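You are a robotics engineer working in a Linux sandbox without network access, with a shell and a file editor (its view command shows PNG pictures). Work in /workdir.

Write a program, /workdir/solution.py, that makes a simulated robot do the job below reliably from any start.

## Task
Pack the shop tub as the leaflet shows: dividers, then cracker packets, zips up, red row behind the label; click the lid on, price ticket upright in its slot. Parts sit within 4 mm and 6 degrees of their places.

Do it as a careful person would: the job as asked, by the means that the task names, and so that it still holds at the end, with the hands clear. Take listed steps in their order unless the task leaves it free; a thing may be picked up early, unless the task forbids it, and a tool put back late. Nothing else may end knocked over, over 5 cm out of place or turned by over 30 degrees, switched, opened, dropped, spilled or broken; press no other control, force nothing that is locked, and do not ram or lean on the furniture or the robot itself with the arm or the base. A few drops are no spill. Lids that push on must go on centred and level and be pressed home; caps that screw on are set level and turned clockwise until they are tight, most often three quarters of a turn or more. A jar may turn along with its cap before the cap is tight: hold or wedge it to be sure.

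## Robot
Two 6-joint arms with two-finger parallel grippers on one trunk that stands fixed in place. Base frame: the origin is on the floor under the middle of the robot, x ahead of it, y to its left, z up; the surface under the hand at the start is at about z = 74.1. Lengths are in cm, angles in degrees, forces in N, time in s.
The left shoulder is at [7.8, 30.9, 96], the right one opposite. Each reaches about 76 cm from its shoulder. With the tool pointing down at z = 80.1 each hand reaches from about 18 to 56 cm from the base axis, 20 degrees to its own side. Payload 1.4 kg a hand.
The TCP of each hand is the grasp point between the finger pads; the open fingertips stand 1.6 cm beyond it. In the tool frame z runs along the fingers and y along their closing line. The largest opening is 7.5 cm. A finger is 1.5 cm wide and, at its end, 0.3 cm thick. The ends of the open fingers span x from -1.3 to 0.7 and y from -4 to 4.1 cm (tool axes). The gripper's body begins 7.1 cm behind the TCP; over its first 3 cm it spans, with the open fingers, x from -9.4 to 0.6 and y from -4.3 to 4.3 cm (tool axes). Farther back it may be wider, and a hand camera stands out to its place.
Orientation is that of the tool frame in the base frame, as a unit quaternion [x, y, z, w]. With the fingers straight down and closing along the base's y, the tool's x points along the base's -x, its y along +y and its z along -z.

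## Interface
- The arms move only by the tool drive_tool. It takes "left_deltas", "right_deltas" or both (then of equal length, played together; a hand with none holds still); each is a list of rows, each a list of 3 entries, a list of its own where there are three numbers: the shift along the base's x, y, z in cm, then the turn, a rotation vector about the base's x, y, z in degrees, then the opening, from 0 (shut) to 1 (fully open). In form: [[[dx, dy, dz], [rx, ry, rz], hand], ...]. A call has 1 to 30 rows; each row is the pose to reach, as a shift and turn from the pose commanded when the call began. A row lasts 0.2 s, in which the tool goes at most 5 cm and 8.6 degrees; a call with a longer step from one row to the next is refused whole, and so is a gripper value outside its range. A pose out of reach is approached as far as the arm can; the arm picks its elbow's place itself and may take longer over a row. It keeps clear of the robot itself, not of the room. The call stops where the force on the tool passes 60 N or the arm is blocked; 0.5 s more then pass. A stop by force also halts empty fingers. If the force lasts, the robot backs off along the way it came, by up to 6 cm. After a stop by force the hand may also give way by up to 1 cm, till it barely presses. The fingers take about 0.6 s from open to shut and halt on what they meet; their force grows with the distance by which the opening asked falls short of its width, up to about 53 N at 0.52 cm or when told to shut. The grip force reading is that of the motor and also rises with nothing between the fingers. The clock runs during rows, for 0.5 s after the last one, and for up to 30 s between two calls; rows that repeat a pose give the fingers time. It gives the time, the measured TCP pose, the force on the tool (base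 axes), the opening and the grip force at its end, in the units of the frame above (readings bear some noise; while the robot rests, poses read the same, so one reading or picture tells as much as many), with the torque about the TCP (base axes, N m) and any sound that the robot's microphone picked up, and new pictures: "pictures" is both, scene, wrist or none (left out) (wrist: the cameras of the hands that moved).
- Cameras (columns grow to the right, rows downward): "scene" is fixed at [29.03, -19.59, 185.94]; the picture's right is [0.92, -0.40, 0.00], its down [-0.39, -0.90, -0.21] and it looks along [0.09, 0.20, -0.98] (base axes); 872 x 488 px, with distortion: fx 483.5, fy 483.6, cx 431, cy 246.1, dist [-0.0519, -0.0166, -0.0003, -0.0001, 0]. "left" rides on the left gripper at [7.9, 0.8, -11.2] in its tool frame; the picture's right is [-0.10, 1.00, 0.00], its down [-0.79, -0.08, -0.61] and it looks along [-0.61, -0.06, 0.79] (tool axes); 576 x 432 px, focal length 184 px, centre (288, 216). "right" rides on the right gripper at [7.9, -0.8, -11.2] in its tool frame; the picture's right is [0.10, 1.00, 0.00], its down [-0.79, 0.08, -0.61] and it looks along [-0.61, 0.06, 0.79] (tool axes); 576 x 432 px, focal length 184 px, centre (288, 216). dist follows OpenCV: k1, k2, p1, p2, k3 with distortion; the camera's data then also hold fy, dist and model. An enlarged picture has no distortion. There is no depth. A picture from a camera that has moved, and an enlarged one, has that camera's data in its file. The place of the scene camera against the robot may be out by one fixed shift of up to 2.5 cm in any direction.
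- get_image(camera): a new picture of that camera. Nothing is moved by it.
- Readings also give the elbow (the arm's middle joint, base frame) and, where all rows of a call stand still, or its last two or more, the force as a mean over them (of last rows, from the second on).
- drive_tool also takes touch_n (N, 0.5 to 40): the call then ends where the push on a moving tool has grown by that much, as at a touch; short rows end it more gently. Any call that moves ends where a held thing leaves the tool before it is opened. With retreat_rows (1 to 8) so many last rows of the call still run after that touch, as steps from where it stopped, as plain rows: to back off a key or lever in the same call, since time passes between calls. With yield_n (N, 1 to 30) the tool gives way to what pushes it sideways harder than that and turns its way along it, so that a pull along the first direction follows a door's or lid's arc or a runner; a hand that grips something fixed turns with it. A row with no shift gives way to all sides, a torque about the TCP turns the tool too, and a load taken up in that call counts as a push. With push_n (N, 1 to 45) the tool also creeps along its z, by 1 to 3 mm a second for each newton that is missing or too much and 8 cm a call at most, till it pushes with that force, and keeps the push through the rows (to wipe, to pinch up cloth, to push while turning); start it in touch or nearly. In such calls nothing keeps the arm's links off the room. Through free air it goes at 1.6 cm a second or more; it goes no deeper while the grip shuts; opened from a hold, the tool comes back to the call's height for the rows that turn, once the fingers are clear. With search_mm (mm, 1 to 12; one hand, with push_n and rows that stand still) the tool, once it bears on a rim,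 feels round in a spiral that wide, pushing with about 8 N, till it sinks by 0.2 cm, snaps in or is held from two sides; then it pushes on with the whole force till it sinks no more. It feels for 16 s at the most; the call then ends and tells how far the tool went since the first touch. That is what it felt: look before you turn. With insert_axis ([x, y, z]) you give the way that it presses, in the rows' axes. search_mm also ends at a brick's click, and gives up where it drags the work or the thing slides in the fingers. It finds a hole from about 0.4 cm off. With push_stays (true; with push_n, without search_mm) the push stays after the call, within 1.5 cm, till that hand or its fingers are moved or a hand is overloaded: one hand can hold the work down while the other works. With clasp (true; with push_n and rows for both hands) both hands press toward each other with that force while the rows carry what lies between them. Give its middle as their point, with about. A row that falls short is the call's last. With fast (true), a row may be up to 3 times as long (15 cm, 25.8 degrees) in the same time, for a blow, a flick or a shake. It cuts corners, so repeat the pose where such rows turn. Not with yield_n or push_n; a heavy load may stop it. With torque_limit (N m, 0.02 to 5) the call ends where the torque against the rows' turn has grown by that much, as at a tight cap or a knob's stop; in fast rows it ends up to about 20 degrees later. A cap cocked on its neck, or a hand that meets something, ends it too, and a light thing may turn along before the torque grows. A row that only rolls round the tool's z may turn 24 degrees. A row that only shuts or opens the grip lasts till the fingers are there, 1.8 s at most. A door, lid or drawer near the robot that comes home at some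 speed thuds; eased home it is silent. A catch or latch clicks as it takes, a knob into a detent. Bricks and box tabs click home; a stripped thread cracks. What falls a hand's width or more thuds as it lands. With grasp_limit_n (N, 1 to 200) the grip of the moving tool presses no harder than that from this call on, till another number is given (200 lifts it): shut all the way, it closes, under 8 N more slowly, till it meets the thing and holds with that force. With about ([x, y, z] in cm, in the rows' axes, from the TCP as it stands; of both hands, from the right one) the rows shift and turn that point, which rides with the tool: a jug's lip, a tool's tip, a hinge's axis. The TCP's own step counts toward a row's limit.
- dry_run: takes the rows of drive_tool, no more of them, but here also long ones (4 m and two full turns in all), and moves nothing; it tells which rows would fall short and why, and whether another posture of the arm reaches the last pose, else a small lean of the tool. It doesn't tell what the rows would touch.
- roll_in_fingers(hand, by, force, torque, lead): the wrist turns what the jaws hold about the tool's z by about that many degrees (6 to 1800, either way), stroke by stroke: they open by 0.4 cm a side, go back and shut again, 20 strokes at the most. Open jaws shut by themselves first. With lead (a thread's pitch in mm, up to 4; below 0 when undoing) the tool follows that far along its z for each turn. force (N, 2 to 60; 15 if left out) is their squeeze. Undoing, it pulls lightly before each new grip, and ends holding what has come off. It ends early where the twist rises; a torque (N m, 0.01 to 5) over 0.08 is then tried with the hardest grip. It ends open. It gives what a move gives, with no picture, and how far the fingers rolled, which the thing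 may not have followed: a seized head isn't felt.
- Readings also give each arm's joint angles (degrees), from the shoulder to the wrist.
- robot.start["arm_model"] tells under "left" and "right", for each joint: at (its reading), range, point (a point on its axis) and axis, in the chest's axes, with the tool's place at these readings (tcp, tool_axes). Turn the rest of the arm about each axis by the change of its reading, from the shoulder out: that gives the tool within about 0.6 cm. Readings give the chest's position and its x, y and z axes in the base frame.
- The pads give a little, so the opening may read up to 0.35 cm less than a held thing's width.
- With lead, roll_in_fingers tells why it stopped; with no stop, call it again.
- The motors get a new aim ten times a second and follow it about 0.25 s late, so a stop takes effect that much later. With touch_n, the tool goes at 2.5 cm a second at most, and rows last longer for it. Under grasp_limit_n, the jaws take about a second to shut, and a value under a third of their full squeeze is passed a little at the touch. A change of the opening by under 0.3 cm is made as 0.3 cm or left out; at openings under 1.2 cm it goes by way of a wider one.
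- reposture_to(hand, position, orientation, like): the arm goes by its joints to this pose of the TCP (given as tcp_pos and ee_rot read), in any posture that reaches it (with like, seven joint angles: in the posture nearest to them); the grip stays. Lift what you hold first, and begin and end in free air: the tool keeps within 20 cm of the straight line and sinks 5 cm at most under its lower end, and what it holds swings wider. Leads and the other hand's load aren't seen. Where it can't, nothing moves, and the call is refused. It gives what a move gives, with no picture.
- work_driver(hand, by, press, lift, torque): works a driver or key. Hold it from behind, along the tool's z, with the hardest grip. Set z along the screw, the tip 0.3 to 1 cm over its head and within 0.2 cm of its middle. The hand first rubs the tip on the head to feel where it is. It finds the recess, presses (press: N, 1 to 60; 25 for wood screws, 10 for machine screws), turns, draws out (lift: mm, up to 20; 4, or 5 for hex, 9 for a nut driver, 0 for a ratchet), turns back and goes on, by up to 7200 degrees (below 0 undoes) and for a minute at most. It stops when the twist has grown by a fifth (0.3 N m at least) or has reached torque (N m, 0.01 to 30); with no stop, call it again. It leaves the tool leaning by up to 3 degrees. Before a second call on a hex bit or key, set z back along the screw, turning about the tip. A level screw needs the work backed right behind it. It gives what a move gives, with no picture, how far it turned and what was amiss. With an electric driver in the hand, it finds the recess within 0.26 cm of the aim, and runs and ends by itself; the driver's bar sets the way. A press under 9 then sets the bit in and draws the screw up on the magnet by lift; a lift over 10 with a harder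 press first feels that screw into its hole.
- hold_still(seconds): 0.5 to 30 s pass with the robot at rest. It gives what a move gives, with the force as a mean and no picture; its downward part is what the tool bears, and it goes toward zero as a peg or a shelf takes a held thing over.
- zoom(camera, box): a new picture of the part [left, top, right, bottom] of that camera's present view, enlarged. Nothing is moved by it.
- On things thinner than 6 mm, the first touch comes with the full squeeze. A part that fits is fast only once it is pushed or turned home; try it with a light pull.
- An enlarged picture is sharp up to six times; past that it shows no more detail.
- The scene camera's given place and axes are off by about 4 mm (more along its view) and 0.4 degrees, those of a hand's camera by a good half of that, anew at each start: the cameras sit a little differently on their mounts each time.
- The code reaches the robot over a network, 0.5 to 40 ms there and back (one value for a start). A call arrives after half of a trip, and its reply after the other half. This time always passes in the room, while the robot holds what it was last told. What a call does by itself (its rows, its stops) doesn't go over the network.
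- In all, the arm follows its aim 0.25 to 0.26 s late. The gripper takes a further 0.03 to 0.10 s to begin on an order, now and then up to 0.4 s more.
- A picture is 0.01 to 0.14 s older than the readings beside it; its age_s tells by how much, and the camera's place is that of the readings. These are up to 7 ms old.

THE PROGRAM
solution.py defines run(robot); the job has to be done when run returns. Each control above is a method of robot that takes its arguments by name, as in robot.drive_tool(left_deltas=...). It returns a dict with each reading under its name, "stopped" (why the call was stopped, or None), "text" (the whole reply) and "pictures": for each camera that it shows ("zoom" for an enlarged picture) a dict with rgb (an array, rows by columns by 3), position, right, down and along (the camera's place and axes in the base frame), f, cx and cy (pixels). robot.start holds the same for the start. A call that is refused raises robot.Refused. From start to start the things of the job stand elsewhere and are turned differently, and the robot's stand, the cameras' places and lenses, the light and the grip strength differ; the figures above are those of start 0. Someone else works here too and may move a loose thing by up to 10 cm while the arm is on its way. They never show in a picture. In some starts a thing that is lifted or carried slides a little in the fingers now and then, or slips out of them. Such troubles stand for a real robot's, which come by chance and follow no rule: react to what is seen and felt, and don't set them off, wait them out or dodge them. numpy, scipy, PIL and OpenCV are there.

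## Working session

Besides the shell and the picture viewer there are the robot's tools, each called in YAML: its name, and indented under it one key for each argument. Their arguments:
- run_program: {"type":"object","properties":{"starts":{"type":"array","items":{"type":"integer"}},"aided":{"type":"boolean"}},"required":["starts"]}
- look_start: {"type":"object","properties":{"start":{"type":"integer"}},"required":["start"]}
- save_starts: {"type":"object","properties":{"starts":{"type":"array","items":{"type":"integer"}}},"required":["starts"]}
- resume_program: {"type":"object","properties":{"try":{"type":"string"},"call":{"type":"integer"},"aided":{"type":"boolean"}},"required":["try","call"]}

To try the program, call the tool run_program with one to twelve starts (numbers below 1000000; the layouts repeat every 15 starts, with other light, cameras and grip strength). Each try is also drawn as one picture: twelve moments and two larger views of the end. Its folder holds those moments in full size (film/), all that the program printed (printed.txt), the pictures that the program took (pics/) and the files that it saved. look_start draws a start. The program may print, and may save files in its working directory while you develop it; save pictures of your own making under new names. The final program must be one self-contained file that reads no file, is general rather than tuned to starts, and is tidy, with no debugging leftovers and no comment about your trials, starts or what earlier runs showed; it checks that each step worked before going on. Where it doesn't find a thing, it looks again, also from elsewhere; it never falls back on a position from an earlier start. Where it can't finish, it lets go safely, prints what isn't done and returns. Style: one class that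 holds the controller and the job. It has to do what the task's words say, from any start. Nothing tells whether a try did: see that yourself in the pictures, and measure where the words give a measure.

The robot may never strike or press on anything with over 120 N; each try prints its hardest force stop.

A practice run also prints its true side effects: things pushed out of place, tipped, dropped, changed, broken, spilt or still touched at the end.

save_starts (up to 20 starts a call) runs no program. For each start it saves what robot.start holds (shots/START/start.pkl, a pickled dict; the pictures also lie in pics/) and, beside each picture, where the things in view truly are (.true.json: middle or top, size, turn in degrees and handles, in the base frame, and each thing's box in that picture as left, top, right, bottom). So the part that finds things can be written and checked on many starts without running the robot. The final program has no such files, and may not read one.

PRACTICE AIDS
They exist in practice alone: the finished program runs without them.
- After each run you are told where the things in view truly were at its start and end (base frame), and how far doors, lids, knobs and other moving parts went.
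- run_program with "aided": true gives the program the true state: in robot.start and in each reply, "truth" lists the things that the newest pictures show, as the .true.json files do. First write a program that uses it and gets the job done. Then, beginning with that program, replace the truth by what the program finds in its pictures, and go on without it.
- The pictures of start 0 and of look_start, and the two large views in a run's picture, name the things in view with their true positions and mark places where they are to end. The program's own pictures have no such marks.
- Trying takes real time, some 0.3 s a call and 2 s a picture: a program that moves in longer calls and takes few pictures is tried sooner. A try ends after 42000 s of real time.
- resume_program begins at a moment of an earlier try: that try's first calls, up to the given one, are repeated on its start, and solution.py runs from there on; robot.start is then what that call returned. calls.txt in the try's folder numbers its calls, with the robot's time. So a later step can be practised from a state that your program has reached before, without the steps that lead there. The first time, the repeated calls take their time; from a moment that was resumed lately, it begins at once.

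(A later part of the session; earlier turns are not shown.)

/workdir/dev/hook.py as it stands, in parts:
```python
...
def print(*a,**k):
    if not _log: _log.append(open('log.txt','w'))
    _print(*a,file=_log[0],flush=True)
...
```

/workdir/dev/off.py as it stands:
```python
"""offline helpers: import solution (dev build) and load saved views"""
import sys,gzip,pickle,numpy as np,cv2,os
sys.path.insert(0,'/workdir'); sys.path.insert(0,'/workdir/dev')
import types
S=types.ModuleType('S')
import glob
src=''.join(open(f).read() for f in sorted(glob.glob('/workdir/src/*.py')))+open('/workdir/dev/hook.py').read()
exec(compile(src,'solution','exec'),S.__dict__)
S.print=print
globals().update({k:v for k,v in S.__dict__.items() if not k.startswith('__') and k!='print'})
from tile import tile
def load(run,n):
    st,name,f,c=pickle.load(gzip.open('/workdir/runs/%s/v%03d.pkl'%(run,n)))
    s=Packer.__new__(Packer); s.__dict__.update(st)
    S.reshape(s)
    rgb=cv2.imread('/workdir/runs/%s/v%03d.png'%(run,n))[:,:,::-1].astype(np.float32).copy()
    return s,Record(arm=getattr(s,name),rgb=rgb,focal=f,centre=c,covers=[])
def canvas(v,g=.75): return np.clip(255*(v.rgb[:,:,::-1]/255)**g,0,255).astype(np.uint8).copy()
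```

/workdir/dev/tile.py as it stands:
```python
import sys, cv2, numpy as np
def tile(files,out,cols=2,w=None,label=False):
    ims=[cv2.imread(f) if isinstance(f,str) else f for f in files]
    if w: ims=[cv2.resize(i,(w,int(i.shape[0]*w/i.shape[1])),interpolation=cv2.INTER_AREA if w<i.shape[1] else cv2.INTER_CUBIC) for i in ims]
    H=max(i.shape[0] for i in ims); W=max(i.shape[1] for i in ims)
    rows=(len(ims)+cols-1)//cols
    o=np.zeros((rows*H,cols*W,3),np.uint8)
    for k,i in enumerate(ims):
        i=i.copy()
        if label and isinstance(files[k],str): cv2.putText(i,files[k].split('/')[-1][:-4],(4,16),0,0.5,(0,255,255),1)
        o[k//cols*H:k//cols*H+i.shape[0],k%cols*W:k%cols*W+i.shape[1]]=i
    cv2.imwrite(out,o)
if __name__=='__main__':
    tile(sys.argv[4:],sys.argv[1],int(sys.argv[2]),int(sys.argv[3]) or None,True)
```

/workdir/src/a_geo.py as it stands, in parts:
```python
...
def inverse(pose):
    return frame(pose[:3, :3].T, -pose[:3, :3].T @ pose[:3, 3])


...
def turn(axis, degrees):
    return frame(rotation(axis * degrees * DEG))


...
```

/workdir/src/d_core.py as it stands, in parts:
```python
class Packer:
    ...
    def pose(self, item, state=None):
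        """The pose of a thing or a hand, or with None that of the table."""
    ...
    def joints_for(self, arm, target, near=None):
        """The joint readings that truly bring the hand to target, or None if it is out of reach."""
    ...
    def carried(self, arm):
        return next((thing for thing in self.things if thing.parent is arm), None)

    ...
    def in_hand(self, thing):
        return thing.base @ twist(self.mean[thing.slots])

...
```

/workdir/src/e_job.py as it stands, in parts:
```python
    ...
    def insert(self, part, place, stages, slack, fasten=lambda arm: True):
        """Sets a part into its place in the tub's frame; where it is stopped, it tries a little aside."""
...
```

```bash
cd /workdir && grep "^t480.4" runs/047_start32/log.txt; python3 - <<'E'
import sys; sys.path.insert(0,'/workdir/dev')
from off import *
s,v=load('047_start32',117); print(s.left.joints, s.joints_for(s.left,s.pose(s.carried(s.left))@turn(W,180)@inverse(s.in_hand(s.carried(s.left)))), s.pose(s.left).round(2), s.pose(s.right)[:3,3])
E
grep -n "480\.\|479\." runs/047_start32/calls.txt | cut -c1-400; python3 dev/tile.py /tmp/a.png 3 420 runs/047_start32/o{107,109,112,113,117,118}.jpg
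```

```text
t480.4 l [32.81 -7.59 92.69] err [ 0.05  0.08  2.92  0.05  0.09 -0.14] w 0.04 F [ 0.7 -0.6 -0.6] {'touch_n': 8}  
[ 53.8  42.2  55.7  70.1  78.7 -38.6] None [[ 0.01  1.   -0.01 32.81]
 [ 0.97 -0.01 -0.25 -7.59]
 [-0.25 -0.01 -0.97 92.69]
 [ 0.    0.    0.    1.  ]] [ 15.96  -3.07 107.83]
281:281 480.4 s drive_tool
282:282 480.4 s zoom
```

View /tmp/a.png

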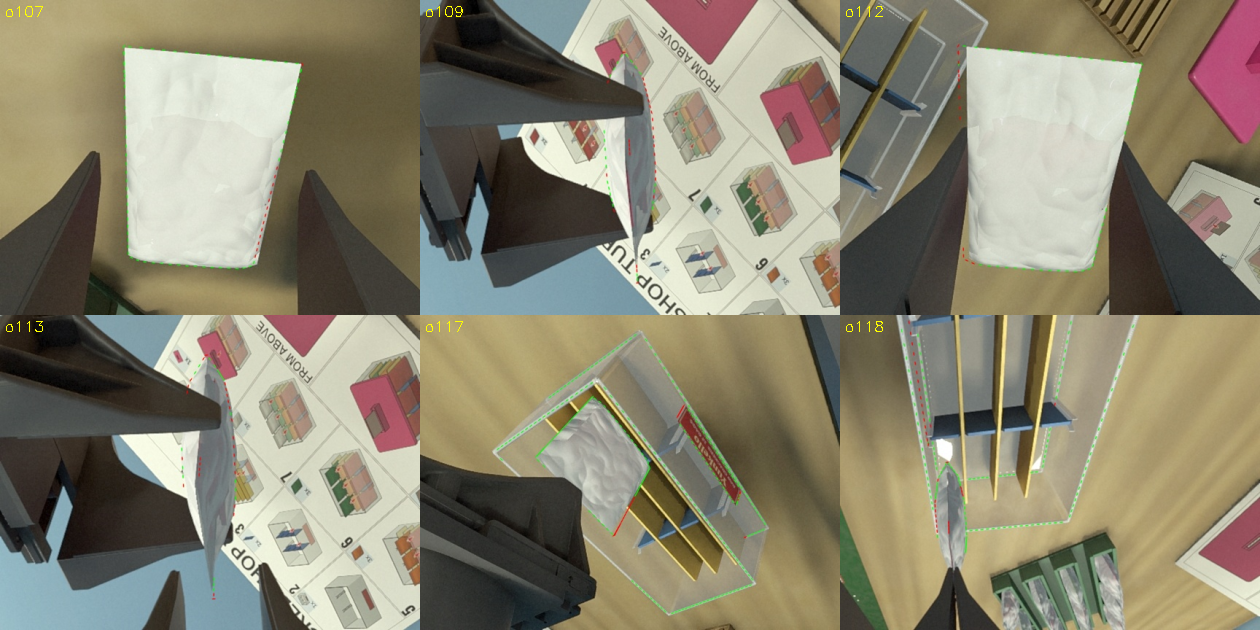

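```bash
cd /workdir && ls && wc -l src/*.py && cat dev/hook.py && cat dev/drop.py && cat dev/e2.py | tail -20 && cat dev/e1.py && cat build.sh
```

```text
build.sh
dev
pics
runs
shots
solution.py
src
start0
  135 src/a_geo.py
  166 src/b_shapes.py
  283 src/c_vision.py
  430 src/d_core.py
  767 src/e_job.py
   16 src/z_end.py
 1797 total


# ================================================================ dev hooks
import pickle, time, traceback, os
np.set_printoptions(precision=2, suppress=True, linewidth=200)
def xyz(T): return np.r_[T[:3,3],heading(T)].round(2)
def six(T):
    e=untwist(T); return np.r_[e[:3],e[3:]/DEG].round(2)
def draw(im,view,shape,pose):
    e=visible(view,shape,pose)
    if not len(e): return
    x,n,sc,_=outline(view,e,pose); y,_,q=match(view,e,pose,3)
    for a,b,m,qq,w,s in zip(x,y,n,q,e[:,WEIGHT],sc):
        t=np.array([-m[1],m[0]])*2; c=(0,255,0) if qq>.3*w and np.linalg.norm(a-b)<max(1.2,.05*s) else (0,0,255)
        cv2.line(im,tuple(((a-t)*16).astype(int)),tuple(((a+t)*16).astype(int)),c,1,cv2.LINE_AA,4)
_print=print; _log=[]
def print(*a,**k):
    if not _log: _log.append(open('log.txt','w'))
    _print(*a,file=_log[0],flush=True)
def say(*a): print(*a); _print(*a)
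def reshape(s):
    if hasattr(s,'level'):
        for a in s.arms: s.mean[a.base[2]]-=s.mean[s.level[0]]*(1+s.mean[s.scale[0]])
        J=np.eye(len(s.mean)); J[s.level[0]]=0
        for a in s.arms: J[a.base[2],s.level[0]]=-1
        s.covariance=J@s.covariance@J.T; del s.level
        for p in [s.site]+[getattr(t,'origin',None) for t in s.things]:
            if p is not None: p[2,3]=74
    M={'tub':tub_model,'rack':rack_model,'tray':tray_model,'lid':lid_model,'ticket':ticket_model,'short divider':short_model,'long divider':long_model}; C={}
    for t in s.things:
        k=t.name if t.name in M else 'p'
        if k=='tub' and t.hull[2,1]>10: t.shape=placed(lid_model(),shift(z=LID.seat),[(-TUB.length,TUB.length,-TUB.width,TUB.width,0,TUB.height)]); continue
        if k not in C: C[k]=M.get(k,packet_model)()
        t.shape=C[k]; t.__dict__.setdefault('fallen',False)
        if k in('ticket','short divider','long divider'): t.shapes=C[k],M[k](False); t.shape=t.shapes[t.fallen]
        else: t.shapes=[t.shape]*2
class Dev(Packer):
    n=0; verbose=True
    def state(s):
        return {k:v for k,v in s.__dict__.items() if k not in('robot',)}
    def photograph(s,arm,*a,**k):
        v=Packer.photograph(s,arm,*a,**k); s.n+=1; v.n=s.n
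        v.im=v.rgb[:,:,::-1].astype(np.uint8); cv2.imwrite('v%03d.png'%s.n,v.im); v.im=np.clip(255*(v.im/255)**.75,0,255).astype(np.uint8)
        st=s.state(); st['covariance']=st['covariance'].astype(np.float64)
        import gzip; pickle.dump((st,arm.name,v.focal,v.centre),gzip.open('v%03d.pkl'%s.n,'wb',1))
        return v
    def measure(s,view,thing,*a,**k):
        f=Packer.measure(s,view,thing,*a,**k); s._f=f; s._all=getattr(s,'_all',[])[-3:]+[f]; return f
    def track(s,view,thing):
        e0=inverse(s.eye(view.arm))@s.pose(thing); s._all=[]; ok=Packer.track(s,view,thing); A=s._all
        f=s._f if ok else A[0]; s.note(view,thing,f,ok,e0,'JOLT' if ok and f is not A[0] else 'track'); s._all=[]; return ok
    def note(s,view,thing,f,ok,e0,what):
        s.cover(view,thing); draw(view.im,view,s.whole(thing),f.pose); cv2.imwrite('o%03d.jpg'%view.n,view.im)
        f.view=None; s._f=None
        print('  v%03d %s %s %s %s sc %.2f n %.0f sur %.1f d'%(view.n,view.arm.name[0],what,thing.name,'ok' if ok else 'FAIL',f.score,f.agreed,f.surprise),six(inverse(e0)@f.pose),'f %.0f'%view.focal)
    def update(s,arm,thing,found):
        Packer.update(s,arm,thing,found); s._f=found
    def candidate(s,view,thing,*a,**k):
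        t=time.time(); f,p=Packer.candidate(s,view,thing,*a,**k); s.note(view,thing,f,True,f.pose,'cand %.1fs %s'%(time.time()-t,xyz(p))); return f,p
    def read(s,reply):
        Packer.read(s,reply); s.now=reply['time_s']
    def drive(s,arm,path,grip=None,**o):
        goal=forward(arm.chain,path[-1])@arm.rest; r=Packer.drive(s,arm,path,grip,**o)
        if s.verbose: print('t%.1f %s'%(s.now,arm.name[0]),s.pose(arm)[:3,3].round(2),'err',np.r_[arm.reading[:3,3]-goal[:3,3],turn_vector(arm.reading[:3,:3]@goal[:3,:3].T)/DEG].round(2),'w',arm.width,'F',arm.force,{k:v for k,v in o.items() if k!='insert_axis'} or '',(r or '')[:75],s.heard)
        return r
    def make_out(s,views,part,middle,extent):
        t=time.time(); b=Packer.make_out(s,views,part,middle,extent); F=s.__dict__.pop('fits',[b,b]); i=[x is b for x in F].index(True); mid=lambda p:apply(p,part.hull.mean(1))
        print('# made out',part.name,'v',s.n,mid(b.pose).round(1),'yaw %.0f tilt %.0f'%(heading(b.pose),np.degrees(np.arccos(b.pose[2,2]))),'M %.2f flip %.2f next %.2f'%(b.merit,F[i^1].merit,max([x.merit for x in F if np.linalg.norm(mid(x.pose)-mid(b.pose))>2],default=0)),'%.0fs'%(time.time()-t))
        for v in views: draw(v.im,v,part.shape,inverse(v.eye)@b.pose); cv2.imwrite('o%03d.jpg'%v.n,v.im)
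        V=[Record(rgb=v.rgb.astype(np.uint8),focal=v.focal,centre=v.centre,covers=v.covers,eye=v.eye) for v in views]
        pickle.dump((s.state(),part,middle,extent,V),open('hunt%03d.pkl'%s.n,'wb')); return b
    def safest(s,part,holds,*a):
        t=time.time(); r=Packer.safest(s,part,holds,*a)
        print('# safest risk %.1f'%r[0],r[1] and (r[1].name,'cost %.2f op %.1f'%(r[2].cost,r[2].opening),r[2].grasp[:3,3].round(1),'z',(s.pose(part)@r[2].grasp)[:3,2].round(2)),'%.0fs'%(time.time()-t)); return r
    def meeting(s,part,hover):
        p,g=Packer.meeting(s,part,hover); a=part.parent
        print('# meeting',s.joints_for(a,p@inverse(s.in_hand(part))).round(),s.joints_for(s.other(a),p@g).round()); return p,g
    def hunt(s,part):
        Packer.hunt(s,part); s.save('hunted%d'%s.robot.calls)
    def lose(s,part):
        say('SLIP at step',getattr(s,'step',0),part.name,'t',s.now,xyz(s.pose(part))); print(traceback.format_exc()); Packer.lose(s,part); s.save('slip%d'%s.robot.calls)
    def debug(s,*a): print(*a)
    def miss(s,part,goal):
        m=Packer.miss(s,part,goal); print('   miss',six(inverse(s.pose(s.tub)@goal)@s.pose(part)),'own',s.mean[part.slots]/sigmas(1,1)); return m
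    def attempt(s,step):
        def logged():
            try: return step()
            except Exception as e: print(traceback.format_exc()); say('SETBACK step',s.step,repr(e)); raise
        return Packer.attempt(s,logged)
    def report(s):
        sd=np.sqrt(np.diag(s.covariance))
        print('scale %.4f %.4f'%(s.mean[s.scale[0]],sd[s.scale[0]]))
        for a in s.arms:
            print(a.name,'off',s.mean[a.offset],sd[a.offset],'base',s.mean[a.base],'seat',s.mean[a.seat]/sigmas(1,1),sd[a.seat]/sigmas(1,1))
        for t in (s.tub,s.rack,s.tray,s.lid): print(t.name,xyz(s.pose(t)))
    def save(s,name):
        pickle.dump(s.state(),open(name+'.pkl','wb')); print('SAVED',name,'t',s.now,'call',s.robot.calls)
    @classmethod
    def load(cls,robot,path):
        s=cls.__new__(cls); s.__dict__.update(pickle.load(open(path,'rb'))); s.robot=robot; reshape(s); s.read(robot.start); return s
class Counting:
    def __init__(s,robot): s.r=robot; s.start=robot.start; s.Refused=robot.Refused; s.calls=0
    def __getattr__(s,k):
        def f(**o): s.calls+=1; return getattr(s.r,k)(**o)
        return f
def resume(robot,run,name):
    import re
    s=Dev.load(robot,'/workdir/runs/%s/%s.pkl'%(run,name))
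    m=re.search(r'SAVED %s t \S+ call (\d+)'%name,open('/workdir/runs/%s/log.txt'%run).read()); robot.calls=int(m.group(1)) if m else 0
    return s
def play(s,first=0,last=99):
    for i,(name,step) in enumerate(s.steps()):
        if first<=i<=last:
            print('=== STEP',i,name); s.step=i
            if s.attempt(step) is not None: s.save('fail'); say('GAVE UP at',i,name); break
            s.save('s%02d'%i)
    s.report(); say('done t %.0f pics %d'%(s.now,s.n))
def run(robot):
    t=time.time(); robot=Counting(robot)
    try: experiment(robot)
    except Exception: print(traceback.format_exc()); say(traceback.format_exc()[-300:])
    say('real %.0f s'%(time.time()-t))
def auto(robot,cls=None):
    import re,glob
    best=None
    for f in sorted(glob.glob('/workdir/runs/*/log.txt')):
        for name,t,c in re.findall(r'SAVED (\w+) t (\S+) call (\d+)',open(f).read()):
            if abs(float(t)-robot.start['time_s'])<3 and os.path.exists(f[:-7]+name+'.pkl'):
                st=pickle.load(open(f[:-7]+name+'.pkl','rb'))
                if 'left' not in st: continue
                d=sum(np.abs(st[a].joints-np.array(robot.start[a+'_joint angles'])[JOINTS]).sum() for a in('left','right'))+abs(float(t)-robot.start['time_s'])*.1
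                if best is None or d<best[0]: best=d,f.split('/')[-2],name
    say('resume',best); s=resume(robot,*best[1:])
    if cls: s.__class__=cls
    fresh=Packer.__new__(Packer); fresh.mean,fresh.covariance=np.zeros(0),np.zeros((0,0)); fresh.left,fresh.right,fresh.things=s.left,s.right,[]; fresh.prepare_job()
    for k,v in fresh.__dict__.items(): s.__dict__.setdefault(k,v)
    for t in s.things:
        f=next(f for f in fresh.things if t.name.endswith(f.name))
        for k,v in f.__dict__.items():
            if k not in t.__dict__ or k in('enough','post','rolls','opening','release','squeeze','bite'): setattr(t,k,v)
    s.resumed=best[2]; return s
class D3(Dev):
    frac=None
    def drive(s,arm,path,grip=None,**o):
        if s.frac is not None and s.carried(arm) is not None and len(path)>8:
            k=max(1,int(len(path)*s.frac)); s.frac=None; path=list(path)+[path[-1]]*6
            if k>12: Dev.drive(s,arm,path[:k-8]); path=path[k-8:]; k=8
            rows=[]
            for i,j in enumerate(path[:k+3]):
                p=forward(arm.chain,j)@arm.rest; rows.append([(p[:3,3]-arm.reading[:3,3]).tolist(),(turn_vector(p[:3,:3]@arm.reading[:3,:3].T)/DEG).tolist(),(.15+arm.width/7.5)*(i>=k)])
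            arm.grip=rows[-1][2]; s.read(s.robot.drive_tool(**{arm.name+'_deltas':rows},pictures='none'))
            raise Slipped('x')
        return Dev.drive(s,arm,path,grip,**o)
    seen=None
    def news(s):
        now=set((t['name'][:3],*np.round(t['centre'],1).tolist(),round(t['yaw']),round(t['tilt'])) for c in ('scene',) for t in s.robot.get_image(camera=c)['truth'])
        new=[t for t in now if s.seen and not any(t[0]==o[0] and np.abs(np.subtract(t[1:4],o[1:4])).max()<.6 for o in s.seen)]; s.seen=(s.seen or set())|now
        return new
        if s.frac is not None and s.carried(arm) is not None and len(path)>8:
            k=max(1,int(len(path)*s.frac)); s.frac=None; path=list(path)+[path[-1]]*6
            if k>12: Dev.drive(s,arm,path[:k-8]); path=path[k-8:]; k=8
            rows=[]
            for i,j in enumerate(path[:k+3]):
                p=forward(arm.chain,j)@arm.rest; rows.append([(p[:3,3]-arm.reading[:3,3]).tolist(),(turn_vector(p[:3,:3]@arm.reading[:3,:3].T)/DEG).tolist(),(.15+arm.width/7.5)*(i>=k)])
            arm.grip=rows[-1][2]; s.read(s.robot.drive_tool(**{arm.name+'_deltas':rows},pictures='none'))
            raise Slipped('x')
        return Dev.drive(s,arm,path,grip,**o)
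    seen=None
    def news(s):
        now=set((t['name'][:3],*np.round(t['centre'],1).tolist(),round(t['yaw']),round(t['tilt'])) for c in ('scene',) for t in s.robot.get_image(camera=c)['truth'])
        new=[t for t in now if s.seen and not any(t[0]==o[0] and np.abs(np.subtract(t[1:4],o[1:4])).max()<.6 for o in s.seen)]; s.seen=(s.seen or set())|now
        return new
def experiment(robot):
    s=auto(robot,D3); first=int(s.resumed[1:])+1
    for k,f in enumerate(FR):
        s.frac=f; play(s,first+k,first+k)
        if any(t.fallen for t in s.things): break
FR=(.4,)
def experiment(robot):
    play(Dev(robot))
#!/bin/sh
# ./build.sh        -> final program;  ./build.sh dev/e1.py -> with dev hooks
cd /workdir
if [ -n "$1" ]; then cat src/*.py dev/hook.py "$1" > solution.py; else cat src/*.py > solution.py; fi
python3 -m pyflakes solution.py 2>/dev/null | head; python3 -c "import ast;ast.parse(open('solution.py').read())"
```

```bash
cd /workdir && cat src/a_geo.py src/b_shapes.py
```

```text
"""Packs the shop tub: dividers, cracker packets, lid and price ticket.

Every thing is an edge model that is fitted to the hand cameras' pictures. One Kalman filter holds
the places of the things together with the arms' hidden errors, so each look also calibrates the
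arm that took it. Lengths are in cm at the things' nominal size; their common scale is estimated.
"""
from contextlib import suppress
from functools import partial
from itertools import product
from types import SimpleNamespace as Record

import cv2
import numpy as np
from scipy.ndimage import gaussian_filter, gaussian_filter1d
from scipy.optimize import linear_sum_assignment
from scipy.spatial import ConvexHull
from scipy.spatial.distance import cdist
from scipy.spatial.transform import Rotation

U, V, W = np.eye(3)
ZERO = np.zeros(3)
DEG = np.pi / 180
ORIGIN = np.array([45., 0., 74.])
JOINTS = [0, 1, 3, 4, 5, 6]
OPEN, EMPTY, TIP = 7.5, .025, 1.6
SWING = np.arange(-42, 43, 6)
SIDE_POST, FRONT_POST = (28, 25, 106, -34, 42), (16, 3, 108, -60, 20)


# ---------------------------------------------------------------- geometry

def frame(rotation=np.eye(3), position=ZERO):
    pose = np.eye(4)
    pose[:3, :3], pose[:3, 3] = rotation, position
    return pose


def inverse(pose):
    return frame(pose[:3, :3].T, -pose[:3, :3].T @ pose[:3, 3])


def rotation(vector):
    return cv2.Rodrigues(np.asarray(vector, float))[0]


def turn_vector(matrix):
    sine = (matrix - matrix.T)[[2, 0, 1], [1, 2, 0]] / 2
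    if np.trace(matrix) < 2.9:
        return cv2.Rodrigues(np.ascontiguousarray(matrix))[0].ravel()
    return sine * (1 + sine @ sine / 6)


def twist(six):
    return frame(rotation(six[3:]), six[:3])


def untwist(pose):
    return np.r_[pose[:3, 3], turn_vector(pose[:3, :3])]


def shift(x=0., y=0., z=0.):
    return frame(position=(x, y, z))


def turn(axis, degrees):
    return frame(rotation(axis * degrees * DEG))


def apply(pose, points):
    return np.asarray(points, float) @ pose[:3, :3].T + pose[:3, 3]


def heading(pose):
    return np.arctan2(pose[1, 0], pose[0, 0]) / DEG


def blend(start, end, part):
    six = untwist(inverse(start) @ end)
    return start @ twist(six * part)


def from_quaternion(q):
    q = np.array(q, float) / np.linalg.norm(q)
    sine = np.linalg.norm(q[:3])
    return rotation(q[:3] / max(sine, 1e-9) * 2 * np.arctan2(sine, q[3]))


def tool(yaw=0., pitch=0., roll=0.):
    """Fingers down, camera behind; pitch leans them away from the camera, roll to its left."""
    return turn(W, yaw) @ turn(U, roll) @ turn(V, -pitch) @ frame(np.diag([-1., 1., -1.]))


def sigmas(length, angle):
    return np.r_[np.broadcast_to(length, 3), np.broadcast_to(angle, 3) * DEG]


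def on_table(x=0., y=0.):
    return shift(x, y, ORIGIN[2])


def box_points(box, spacing=2.5):
    """A lattice over a box that is given as three (low, high) pairs."""
    axes = [np.linspace(low, high, 2 + int((high - low) / spacing)) for low, high in box]
    return np.stack(np.meshgrid(*axes), -1).reshape(-1, 3)


def forward(chain, joints, jacobian=False):
    pose, axes, points = np.eye(4), [], []
    for axis, point, angle in zip(chain.axes, chain.points, (joints - chain.zero) * DEG):
        axes.append(pose[:3, :3] @ axis)
        points.append(pose[:3, :3] @ point + pose[:3, 3])
        about = rotation(axis * angle)
        pose = pose @ frame(about, point - about @ point)
    pose = pose @ chain.tool
    if not jacobian:
        return pose
    return pose, np.vstack([np.cross(axes, pose[:3, 3] - points).T, np.transpose(axes)])


def solve_joints(chain, target, joints, limits):
    """The joints nearest to the target pose, and the miss in cm."""
    weight = np.array([1, 1, 1, 20, 20, 20.])
    for _ in range(40):
        pose, jacobian = forward(chain, joints, True)
        miss = weight * np.r_[target[:3, 3] - pose[:3, 3], turn_vector(target[:3, :3] @ pose[:3, :3].T)]
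        if np.linalg.norm(miss) < .003:
            break
        jacobian = jacobian * weight[:, None]
        step = np.linalg.solve(jacobian.T @ jacobian + .3 * np.eye(6), jacobian.T @ miss) / DEG
        moved = np.clip(joints + step * min(1, 25 / np.abs(step).max()), *limits.T)
        if np.abs(moved - joints).max() < .002:
            break
        joints = moved
    return joints, np.linalg.norm(miss)


# ---------------------------------------------------------------- edge models
# A thing's axes: u along its length, v across (the tub's label faces -v), w up from its foot.

# A tint mixes red, green, blue, and the least and the greatest of the three. Yellow has two mixes,
# as it may lie before a darker ground or before a paler yellow.
TINTS = {'green': [(-1, 1, 0, 0, 0)], 'blue': [(-1, 0, 1, 0, 0)], 'red': [(1, -1, 0, 0, 0)],
         'yellow': [(.7, .5, -1, 0, 0), (.4, .4, -1.5, 0, 0)], 'pale': [(-.2, .2, 1, 0, 0)],
         'bright': [(.33, .34, .33, 0, 0)], 'pink': [(.7, -1.3, .6, 0, 0)], 'grey': [(0, 0, 0, 1.3, -1)]}
TINT_MIX = np.array([(mixes[0], mixes[-1]) for mixes in TINTS.values()], np.float32)
POINT, ALONG, FACE, OTHER = (slice(k, k + 3) for k in (0, 3, 6, 9))
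TINT, BAR, WEIGHT, RADIUS, ROUGH = range(12, 17)

TUB = Record(length=9.44, width=5.98, height=9.64, floor=.32, groove=3.02, row=2.91, cell=6.17)
PLATE = Record(long=9.085, short=5.615, height=5.3, half=.1)
PACKET = Record(width=2.7, half=1.01, height=8.48,
                skin=[(2.76, .03, 8.38), (2.63, .03, -.16), (2.08, .41, -.05), (0, .48, -.04), (2.17, .72, 1.15),
                      (2.06, .84, 4.49), (0, .96, 1.37), (0, 1., 5.12), (1.63, .99, 3.4)])
SKIN = ConvexHull([(end * u, side * v, w) for u, v, w in PACKET.skin for end in (-1, 1) for side in (-1, 1)])
TRAY = Record(pitch=6.85, row=4.81, foot=.585, height=3.44)
RACK = Record(pitch=2.5, foot=.585, height=1.73, length=4.13)
TICKET = Record(width=2.92, height=4.83, band=3.6)
LID = Record(length=9.8, width=6.35, height=.9, ridge=3.53, half=.77, top=2.9, seat=9.15, floor=1.7)
COLOURS = {'red': (.07, .0), 'orange': (.05, -.04), 'green': (-.03, -.05), 'white': (0, 0)}


def edge(start, end, face, tint, other=ZERO, bar=0., weight=1., radius=0., rough=.05, step=.5):
    """Samples of an edge whose tint falls toward face; with other, only where it is an outline."""
    start, end = np.array(start, float), np.array(end, float)
    length = np.linalg.norm(end - start)
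    count = max(1, round(length / step))
    points = start + (end - start) * ((np.arange(count) + .5) / count)[:, None]
    rest = np.r_[(end - start) / length, face, other, list(TINTS).index(tint), bar, weight, radius, rough]
    return np.c_[points, np.tile(rest, (count, 1))]


def model(edges=(), blocks=(), convex=False, panes=()):
    """Edge samples, blocks (u0, u1, v0, v1, w0, w1) that hide what lies behind, and panes that do not."""
    blocks, panes = (np.sort(np.array(boxes, float).reshape(-1, 3, 2), axis=2) for boxes in (blocks, panes))
    return Record(edges=np.vstack([np.zeros((0, 17)), *edges]), blocks=blocks, inner=blocks[:0] if convex else blocks,
                  solids=np.vstack([blocks, panes]))


def placed(shape, pose, panes=()):
    edges = shape.edges.copy()
    edges[:, POINT] = apply(pose, edges[:, POINT])
    for part in (ALONG, FACE, OTHER):
        edges[:, part] = edges[:, part] @ pose[:3, :3].T
    return model([edges], apply(pose, shape.blocks.transpose(0, 2, 1)).transpose(0, 2, 1), not len(shape.inner), panes)


def joined(*shapes):
    return model([shape.edges for shape in shapes], np.vstack([shape.blocks for shape in shapes]))


def plate_model(length, height, tint, tops, bottoms, notches=(), upright=True):
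    """Of an upright plate the top shows as a lit bar; else it is an outline like the other sides."""
    half, edges = PLATE.half, []
    for side in (-1, 1):
        v = side * half
        edges += [edge((a, 0, height), (b, 0, height), side * V, tint, radius=.085) if upright
                  else edge((a, v, height), (b, v, height), W, tint, side * V) for a, b in tops]
        edges += [edge((a, v, 0), (b, v, 0), -W, tint, side * V, weight=.6) for a, b in bottoms]
        for end in (-1, 1):
            edges.append(edge((end * length, v, .5), (end * length, v, height - .5), end * U, tint, side * V, step=.3))
            edges += [edge((u - end * .15, v, low), (u - end * .15, v, high), end * U, tint, side * V, weight=.5)
                      for u, low, high in notches]
    return model(edges, [(-length, length, -half, half, 0, height)])


def long_model(upright=True):
    return plate_model(PLATE.long, PLATE.height, 'yellow', [(-8.7, 8.7)], [(-8.6, -3.6), (-2.4, 2.4), (3.6, 8.6)],
                       [(u, .5, 2.5) for u in (-TUB.groove, TUB.groove)], upright)


def short_model(upright=True):
    return plate_model(PLATE.short, PLATE.height, 'blue', [(-5.3, -3.4), (-2.4, -.5), (.5, 2.4), (3.4, 5.3)],
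                       [(-5.2, 5.2)], [(u, 2.9, 4.8) for u in (-TUB.row, 0, TUB.row)], upright)


def ticket_model(upright=True):
    card = plate_model(TICKET.width, TICKET.height, 'pale', [(-2.7, 2.7)], [(-2.7, 2.7)])
    white, band = (plate_model(TICKET.width, height, tint, [(-2.7, 2.7)], [(-2.7, 2.7)], upright=False)
                   for height, tint in ((TICKET.band, 'pale'), (TICKET.height - TICKET.band, 'red')))
    return card if upright else joined(white, placed(band, shift(z=TICKET.band)))


def rack_model():
    edges, blocks = [], []
    for slot in range(-3, 3):
        for side in (-1, 1):
            near, far = (slot * RACK.pitch + side * v for v in (.165, .853))
            blocks.append((-RACK.length, RACK.length, near, far, 0, RACK.height))
            edges += [edge((-3.8, v, RACK.height), (3.8, v, RACK.height), face, 'bright', weight=.3, step=.9)
                      for v, face in ((near, -side * V), (far, side * V))]
    return model(edges, blocks)


def tray_model():
    length, outer, inner, top, edges, blocks = 10.42, 1.617, 1.139, TRAY.height, [], []
    for row in range(4):
        v = (row - 1.5) * TRAY.row
        for side in (-1, 1):
            edges.append(edge((-length, v + side * outer, top), (length, v + side * outer, top), side * V, 'green',
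                              step=.7))
            edges += [edge((u - 2.9, v + side * inner, top), (u + 2.9, v + side * inner, top), -side * V, 'green',
                           step=.7) for u in (-TRAY.pitch, 0, TRAY.pitch)]
            edges += [edge((side * u, v - 1, top), (side * u, v + 1, top), side * face, 'green', step=.3)
                      for u, face in ((3.08, -U), (3.70, U), (9.82, -U), (length, U))]
            blocks += [(-length, length, v + side * inner, v + side * outer, 0, top),
                       (side * 9.82, side * length, v - outer, v + outer, 0, top)]
    return model(edges, blocks, panes=[(-length, length, -8.85, 8.85, 0, top)])


def packet_model():
    """A pillow: wherever its skin turns away from the eye, it shows greyer than what lies behind."""
    width, half, height = PACKET.width, PACKET.half, PACKET.height
    edges = []
    for face, corners in enumerate(SKIN.simplices):
        for k, other in enumerate(SKIN.neighbors[face]):
            normals, (start, end) = SKIN.equations[[face, other], :3], SKIN.points[np.delete(corners, k)]
            over_hollow = abs(start[1] - end[1]) > .1 and max(start[2], end[2]) > 7
            if face < other and normals[0] @ normals[1] < .999 and not over_hollow:
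                edges.append(edge(start, end, normals[0], 'grey', normals[1], rough=.09, step=.35))
    edges += [edge((u, 0, 7.2), (u, 0, 8.3), np.sign(u) * U, 'grey', np.sign(v) * V, rough=.09, step=.3)
              for u, v, _ in SKIN.points[:4]]
    return model(edges, [(-2.2, 2.2, -half, half, 0, 6.4), (-width, width, -.4, .4, 0, height)], True)


def tub_model():
    length, width, edges, walls = 9.33, 5.845, [], []
    for side in (-1, 1):
        for w, weight in ((9.546, 1.), (.15, .5)):
            edges.append(edge((-9, side * width, w), (9, side * width, w), V, 'pale', bar=.2, weight=weight))
            edges.append(edge((side * length, -5.5, w), (side * length, 5.5, w), U, 'pale', bar=.2, weight=weight))
        edges.append(edge((side * 4.18, -6, 1.2), (side * 4.18, -6, 3.5), side * U, 'red', step=.3))
        edges.append(edge((-3.9, -6, 2.35 + side * 1.45), (3.9, -6, 2.35 + side * 1.45), side * W, 'red'))
        walls += [(-length, length, side * width - .12, side * width + .12, 0, TUB.height),
                  (side * length - .12, side * length + .12, -width, width, 0, TUB.height)]
    floor = -length, length, -width, width, 0, TUB.floor
    return model(edges, [(-4.1, 4.1, -5.97, -5.87, 1., 3.7)], panes=[floor, *walls])


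def lid_model():
    radius, edges = .35, []
    length, width = LID.length - radius, LID.width - radius
    for side in (-1, 1):
        for w, face in ((LID.height - radius, W), (radius, -W)):
            edges.append(edge((-9, side * width, w), (9, side * width, w), side * V, 'pink', face, radius=radius))
            edges.append(edge((side * length, -5.6, w), (side * length, 5.6, w), side * U, 'pink', face, radius=radius))
    return model(edges, [(-LID.length, LID.length, -LID.width, LID.width, 0, LID.height),
                         (-LID.ridge, LID.ridge, -LID.half, LID.half, LID.height, LID.top)], True)


def hand_model(opening):
    levels = [(1.7, .4, -1.6, .45), (.4, -.9, -2.7, .7), (-.9, -2.4, -3.9, 1.25), (-2.4, -4, -5.2, 1.8),
              (-4, -5.6, -6.5, 2.4)]
    blocks = [(back, .75, side * (opening / 2 - .05), side * (opening / 2 + thick), low, high)
              for low, high, back, thick in levels for side in (-1, 1)]
    return model([], blocks + [(-9.4, .8, -5.5, 5.5, -20, -5.6)])



def hand_points(opening, spacing=2.5):
    boxes = [*hand_model(opening).blocks[:-1], ((-9.4, .8), (-5, 5), (-12, -7)), ((5.5, 10), (-3, 3), (-14, -9.9))]
    return np.vstack([box_points(box, spacing) for box in boxes])
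```

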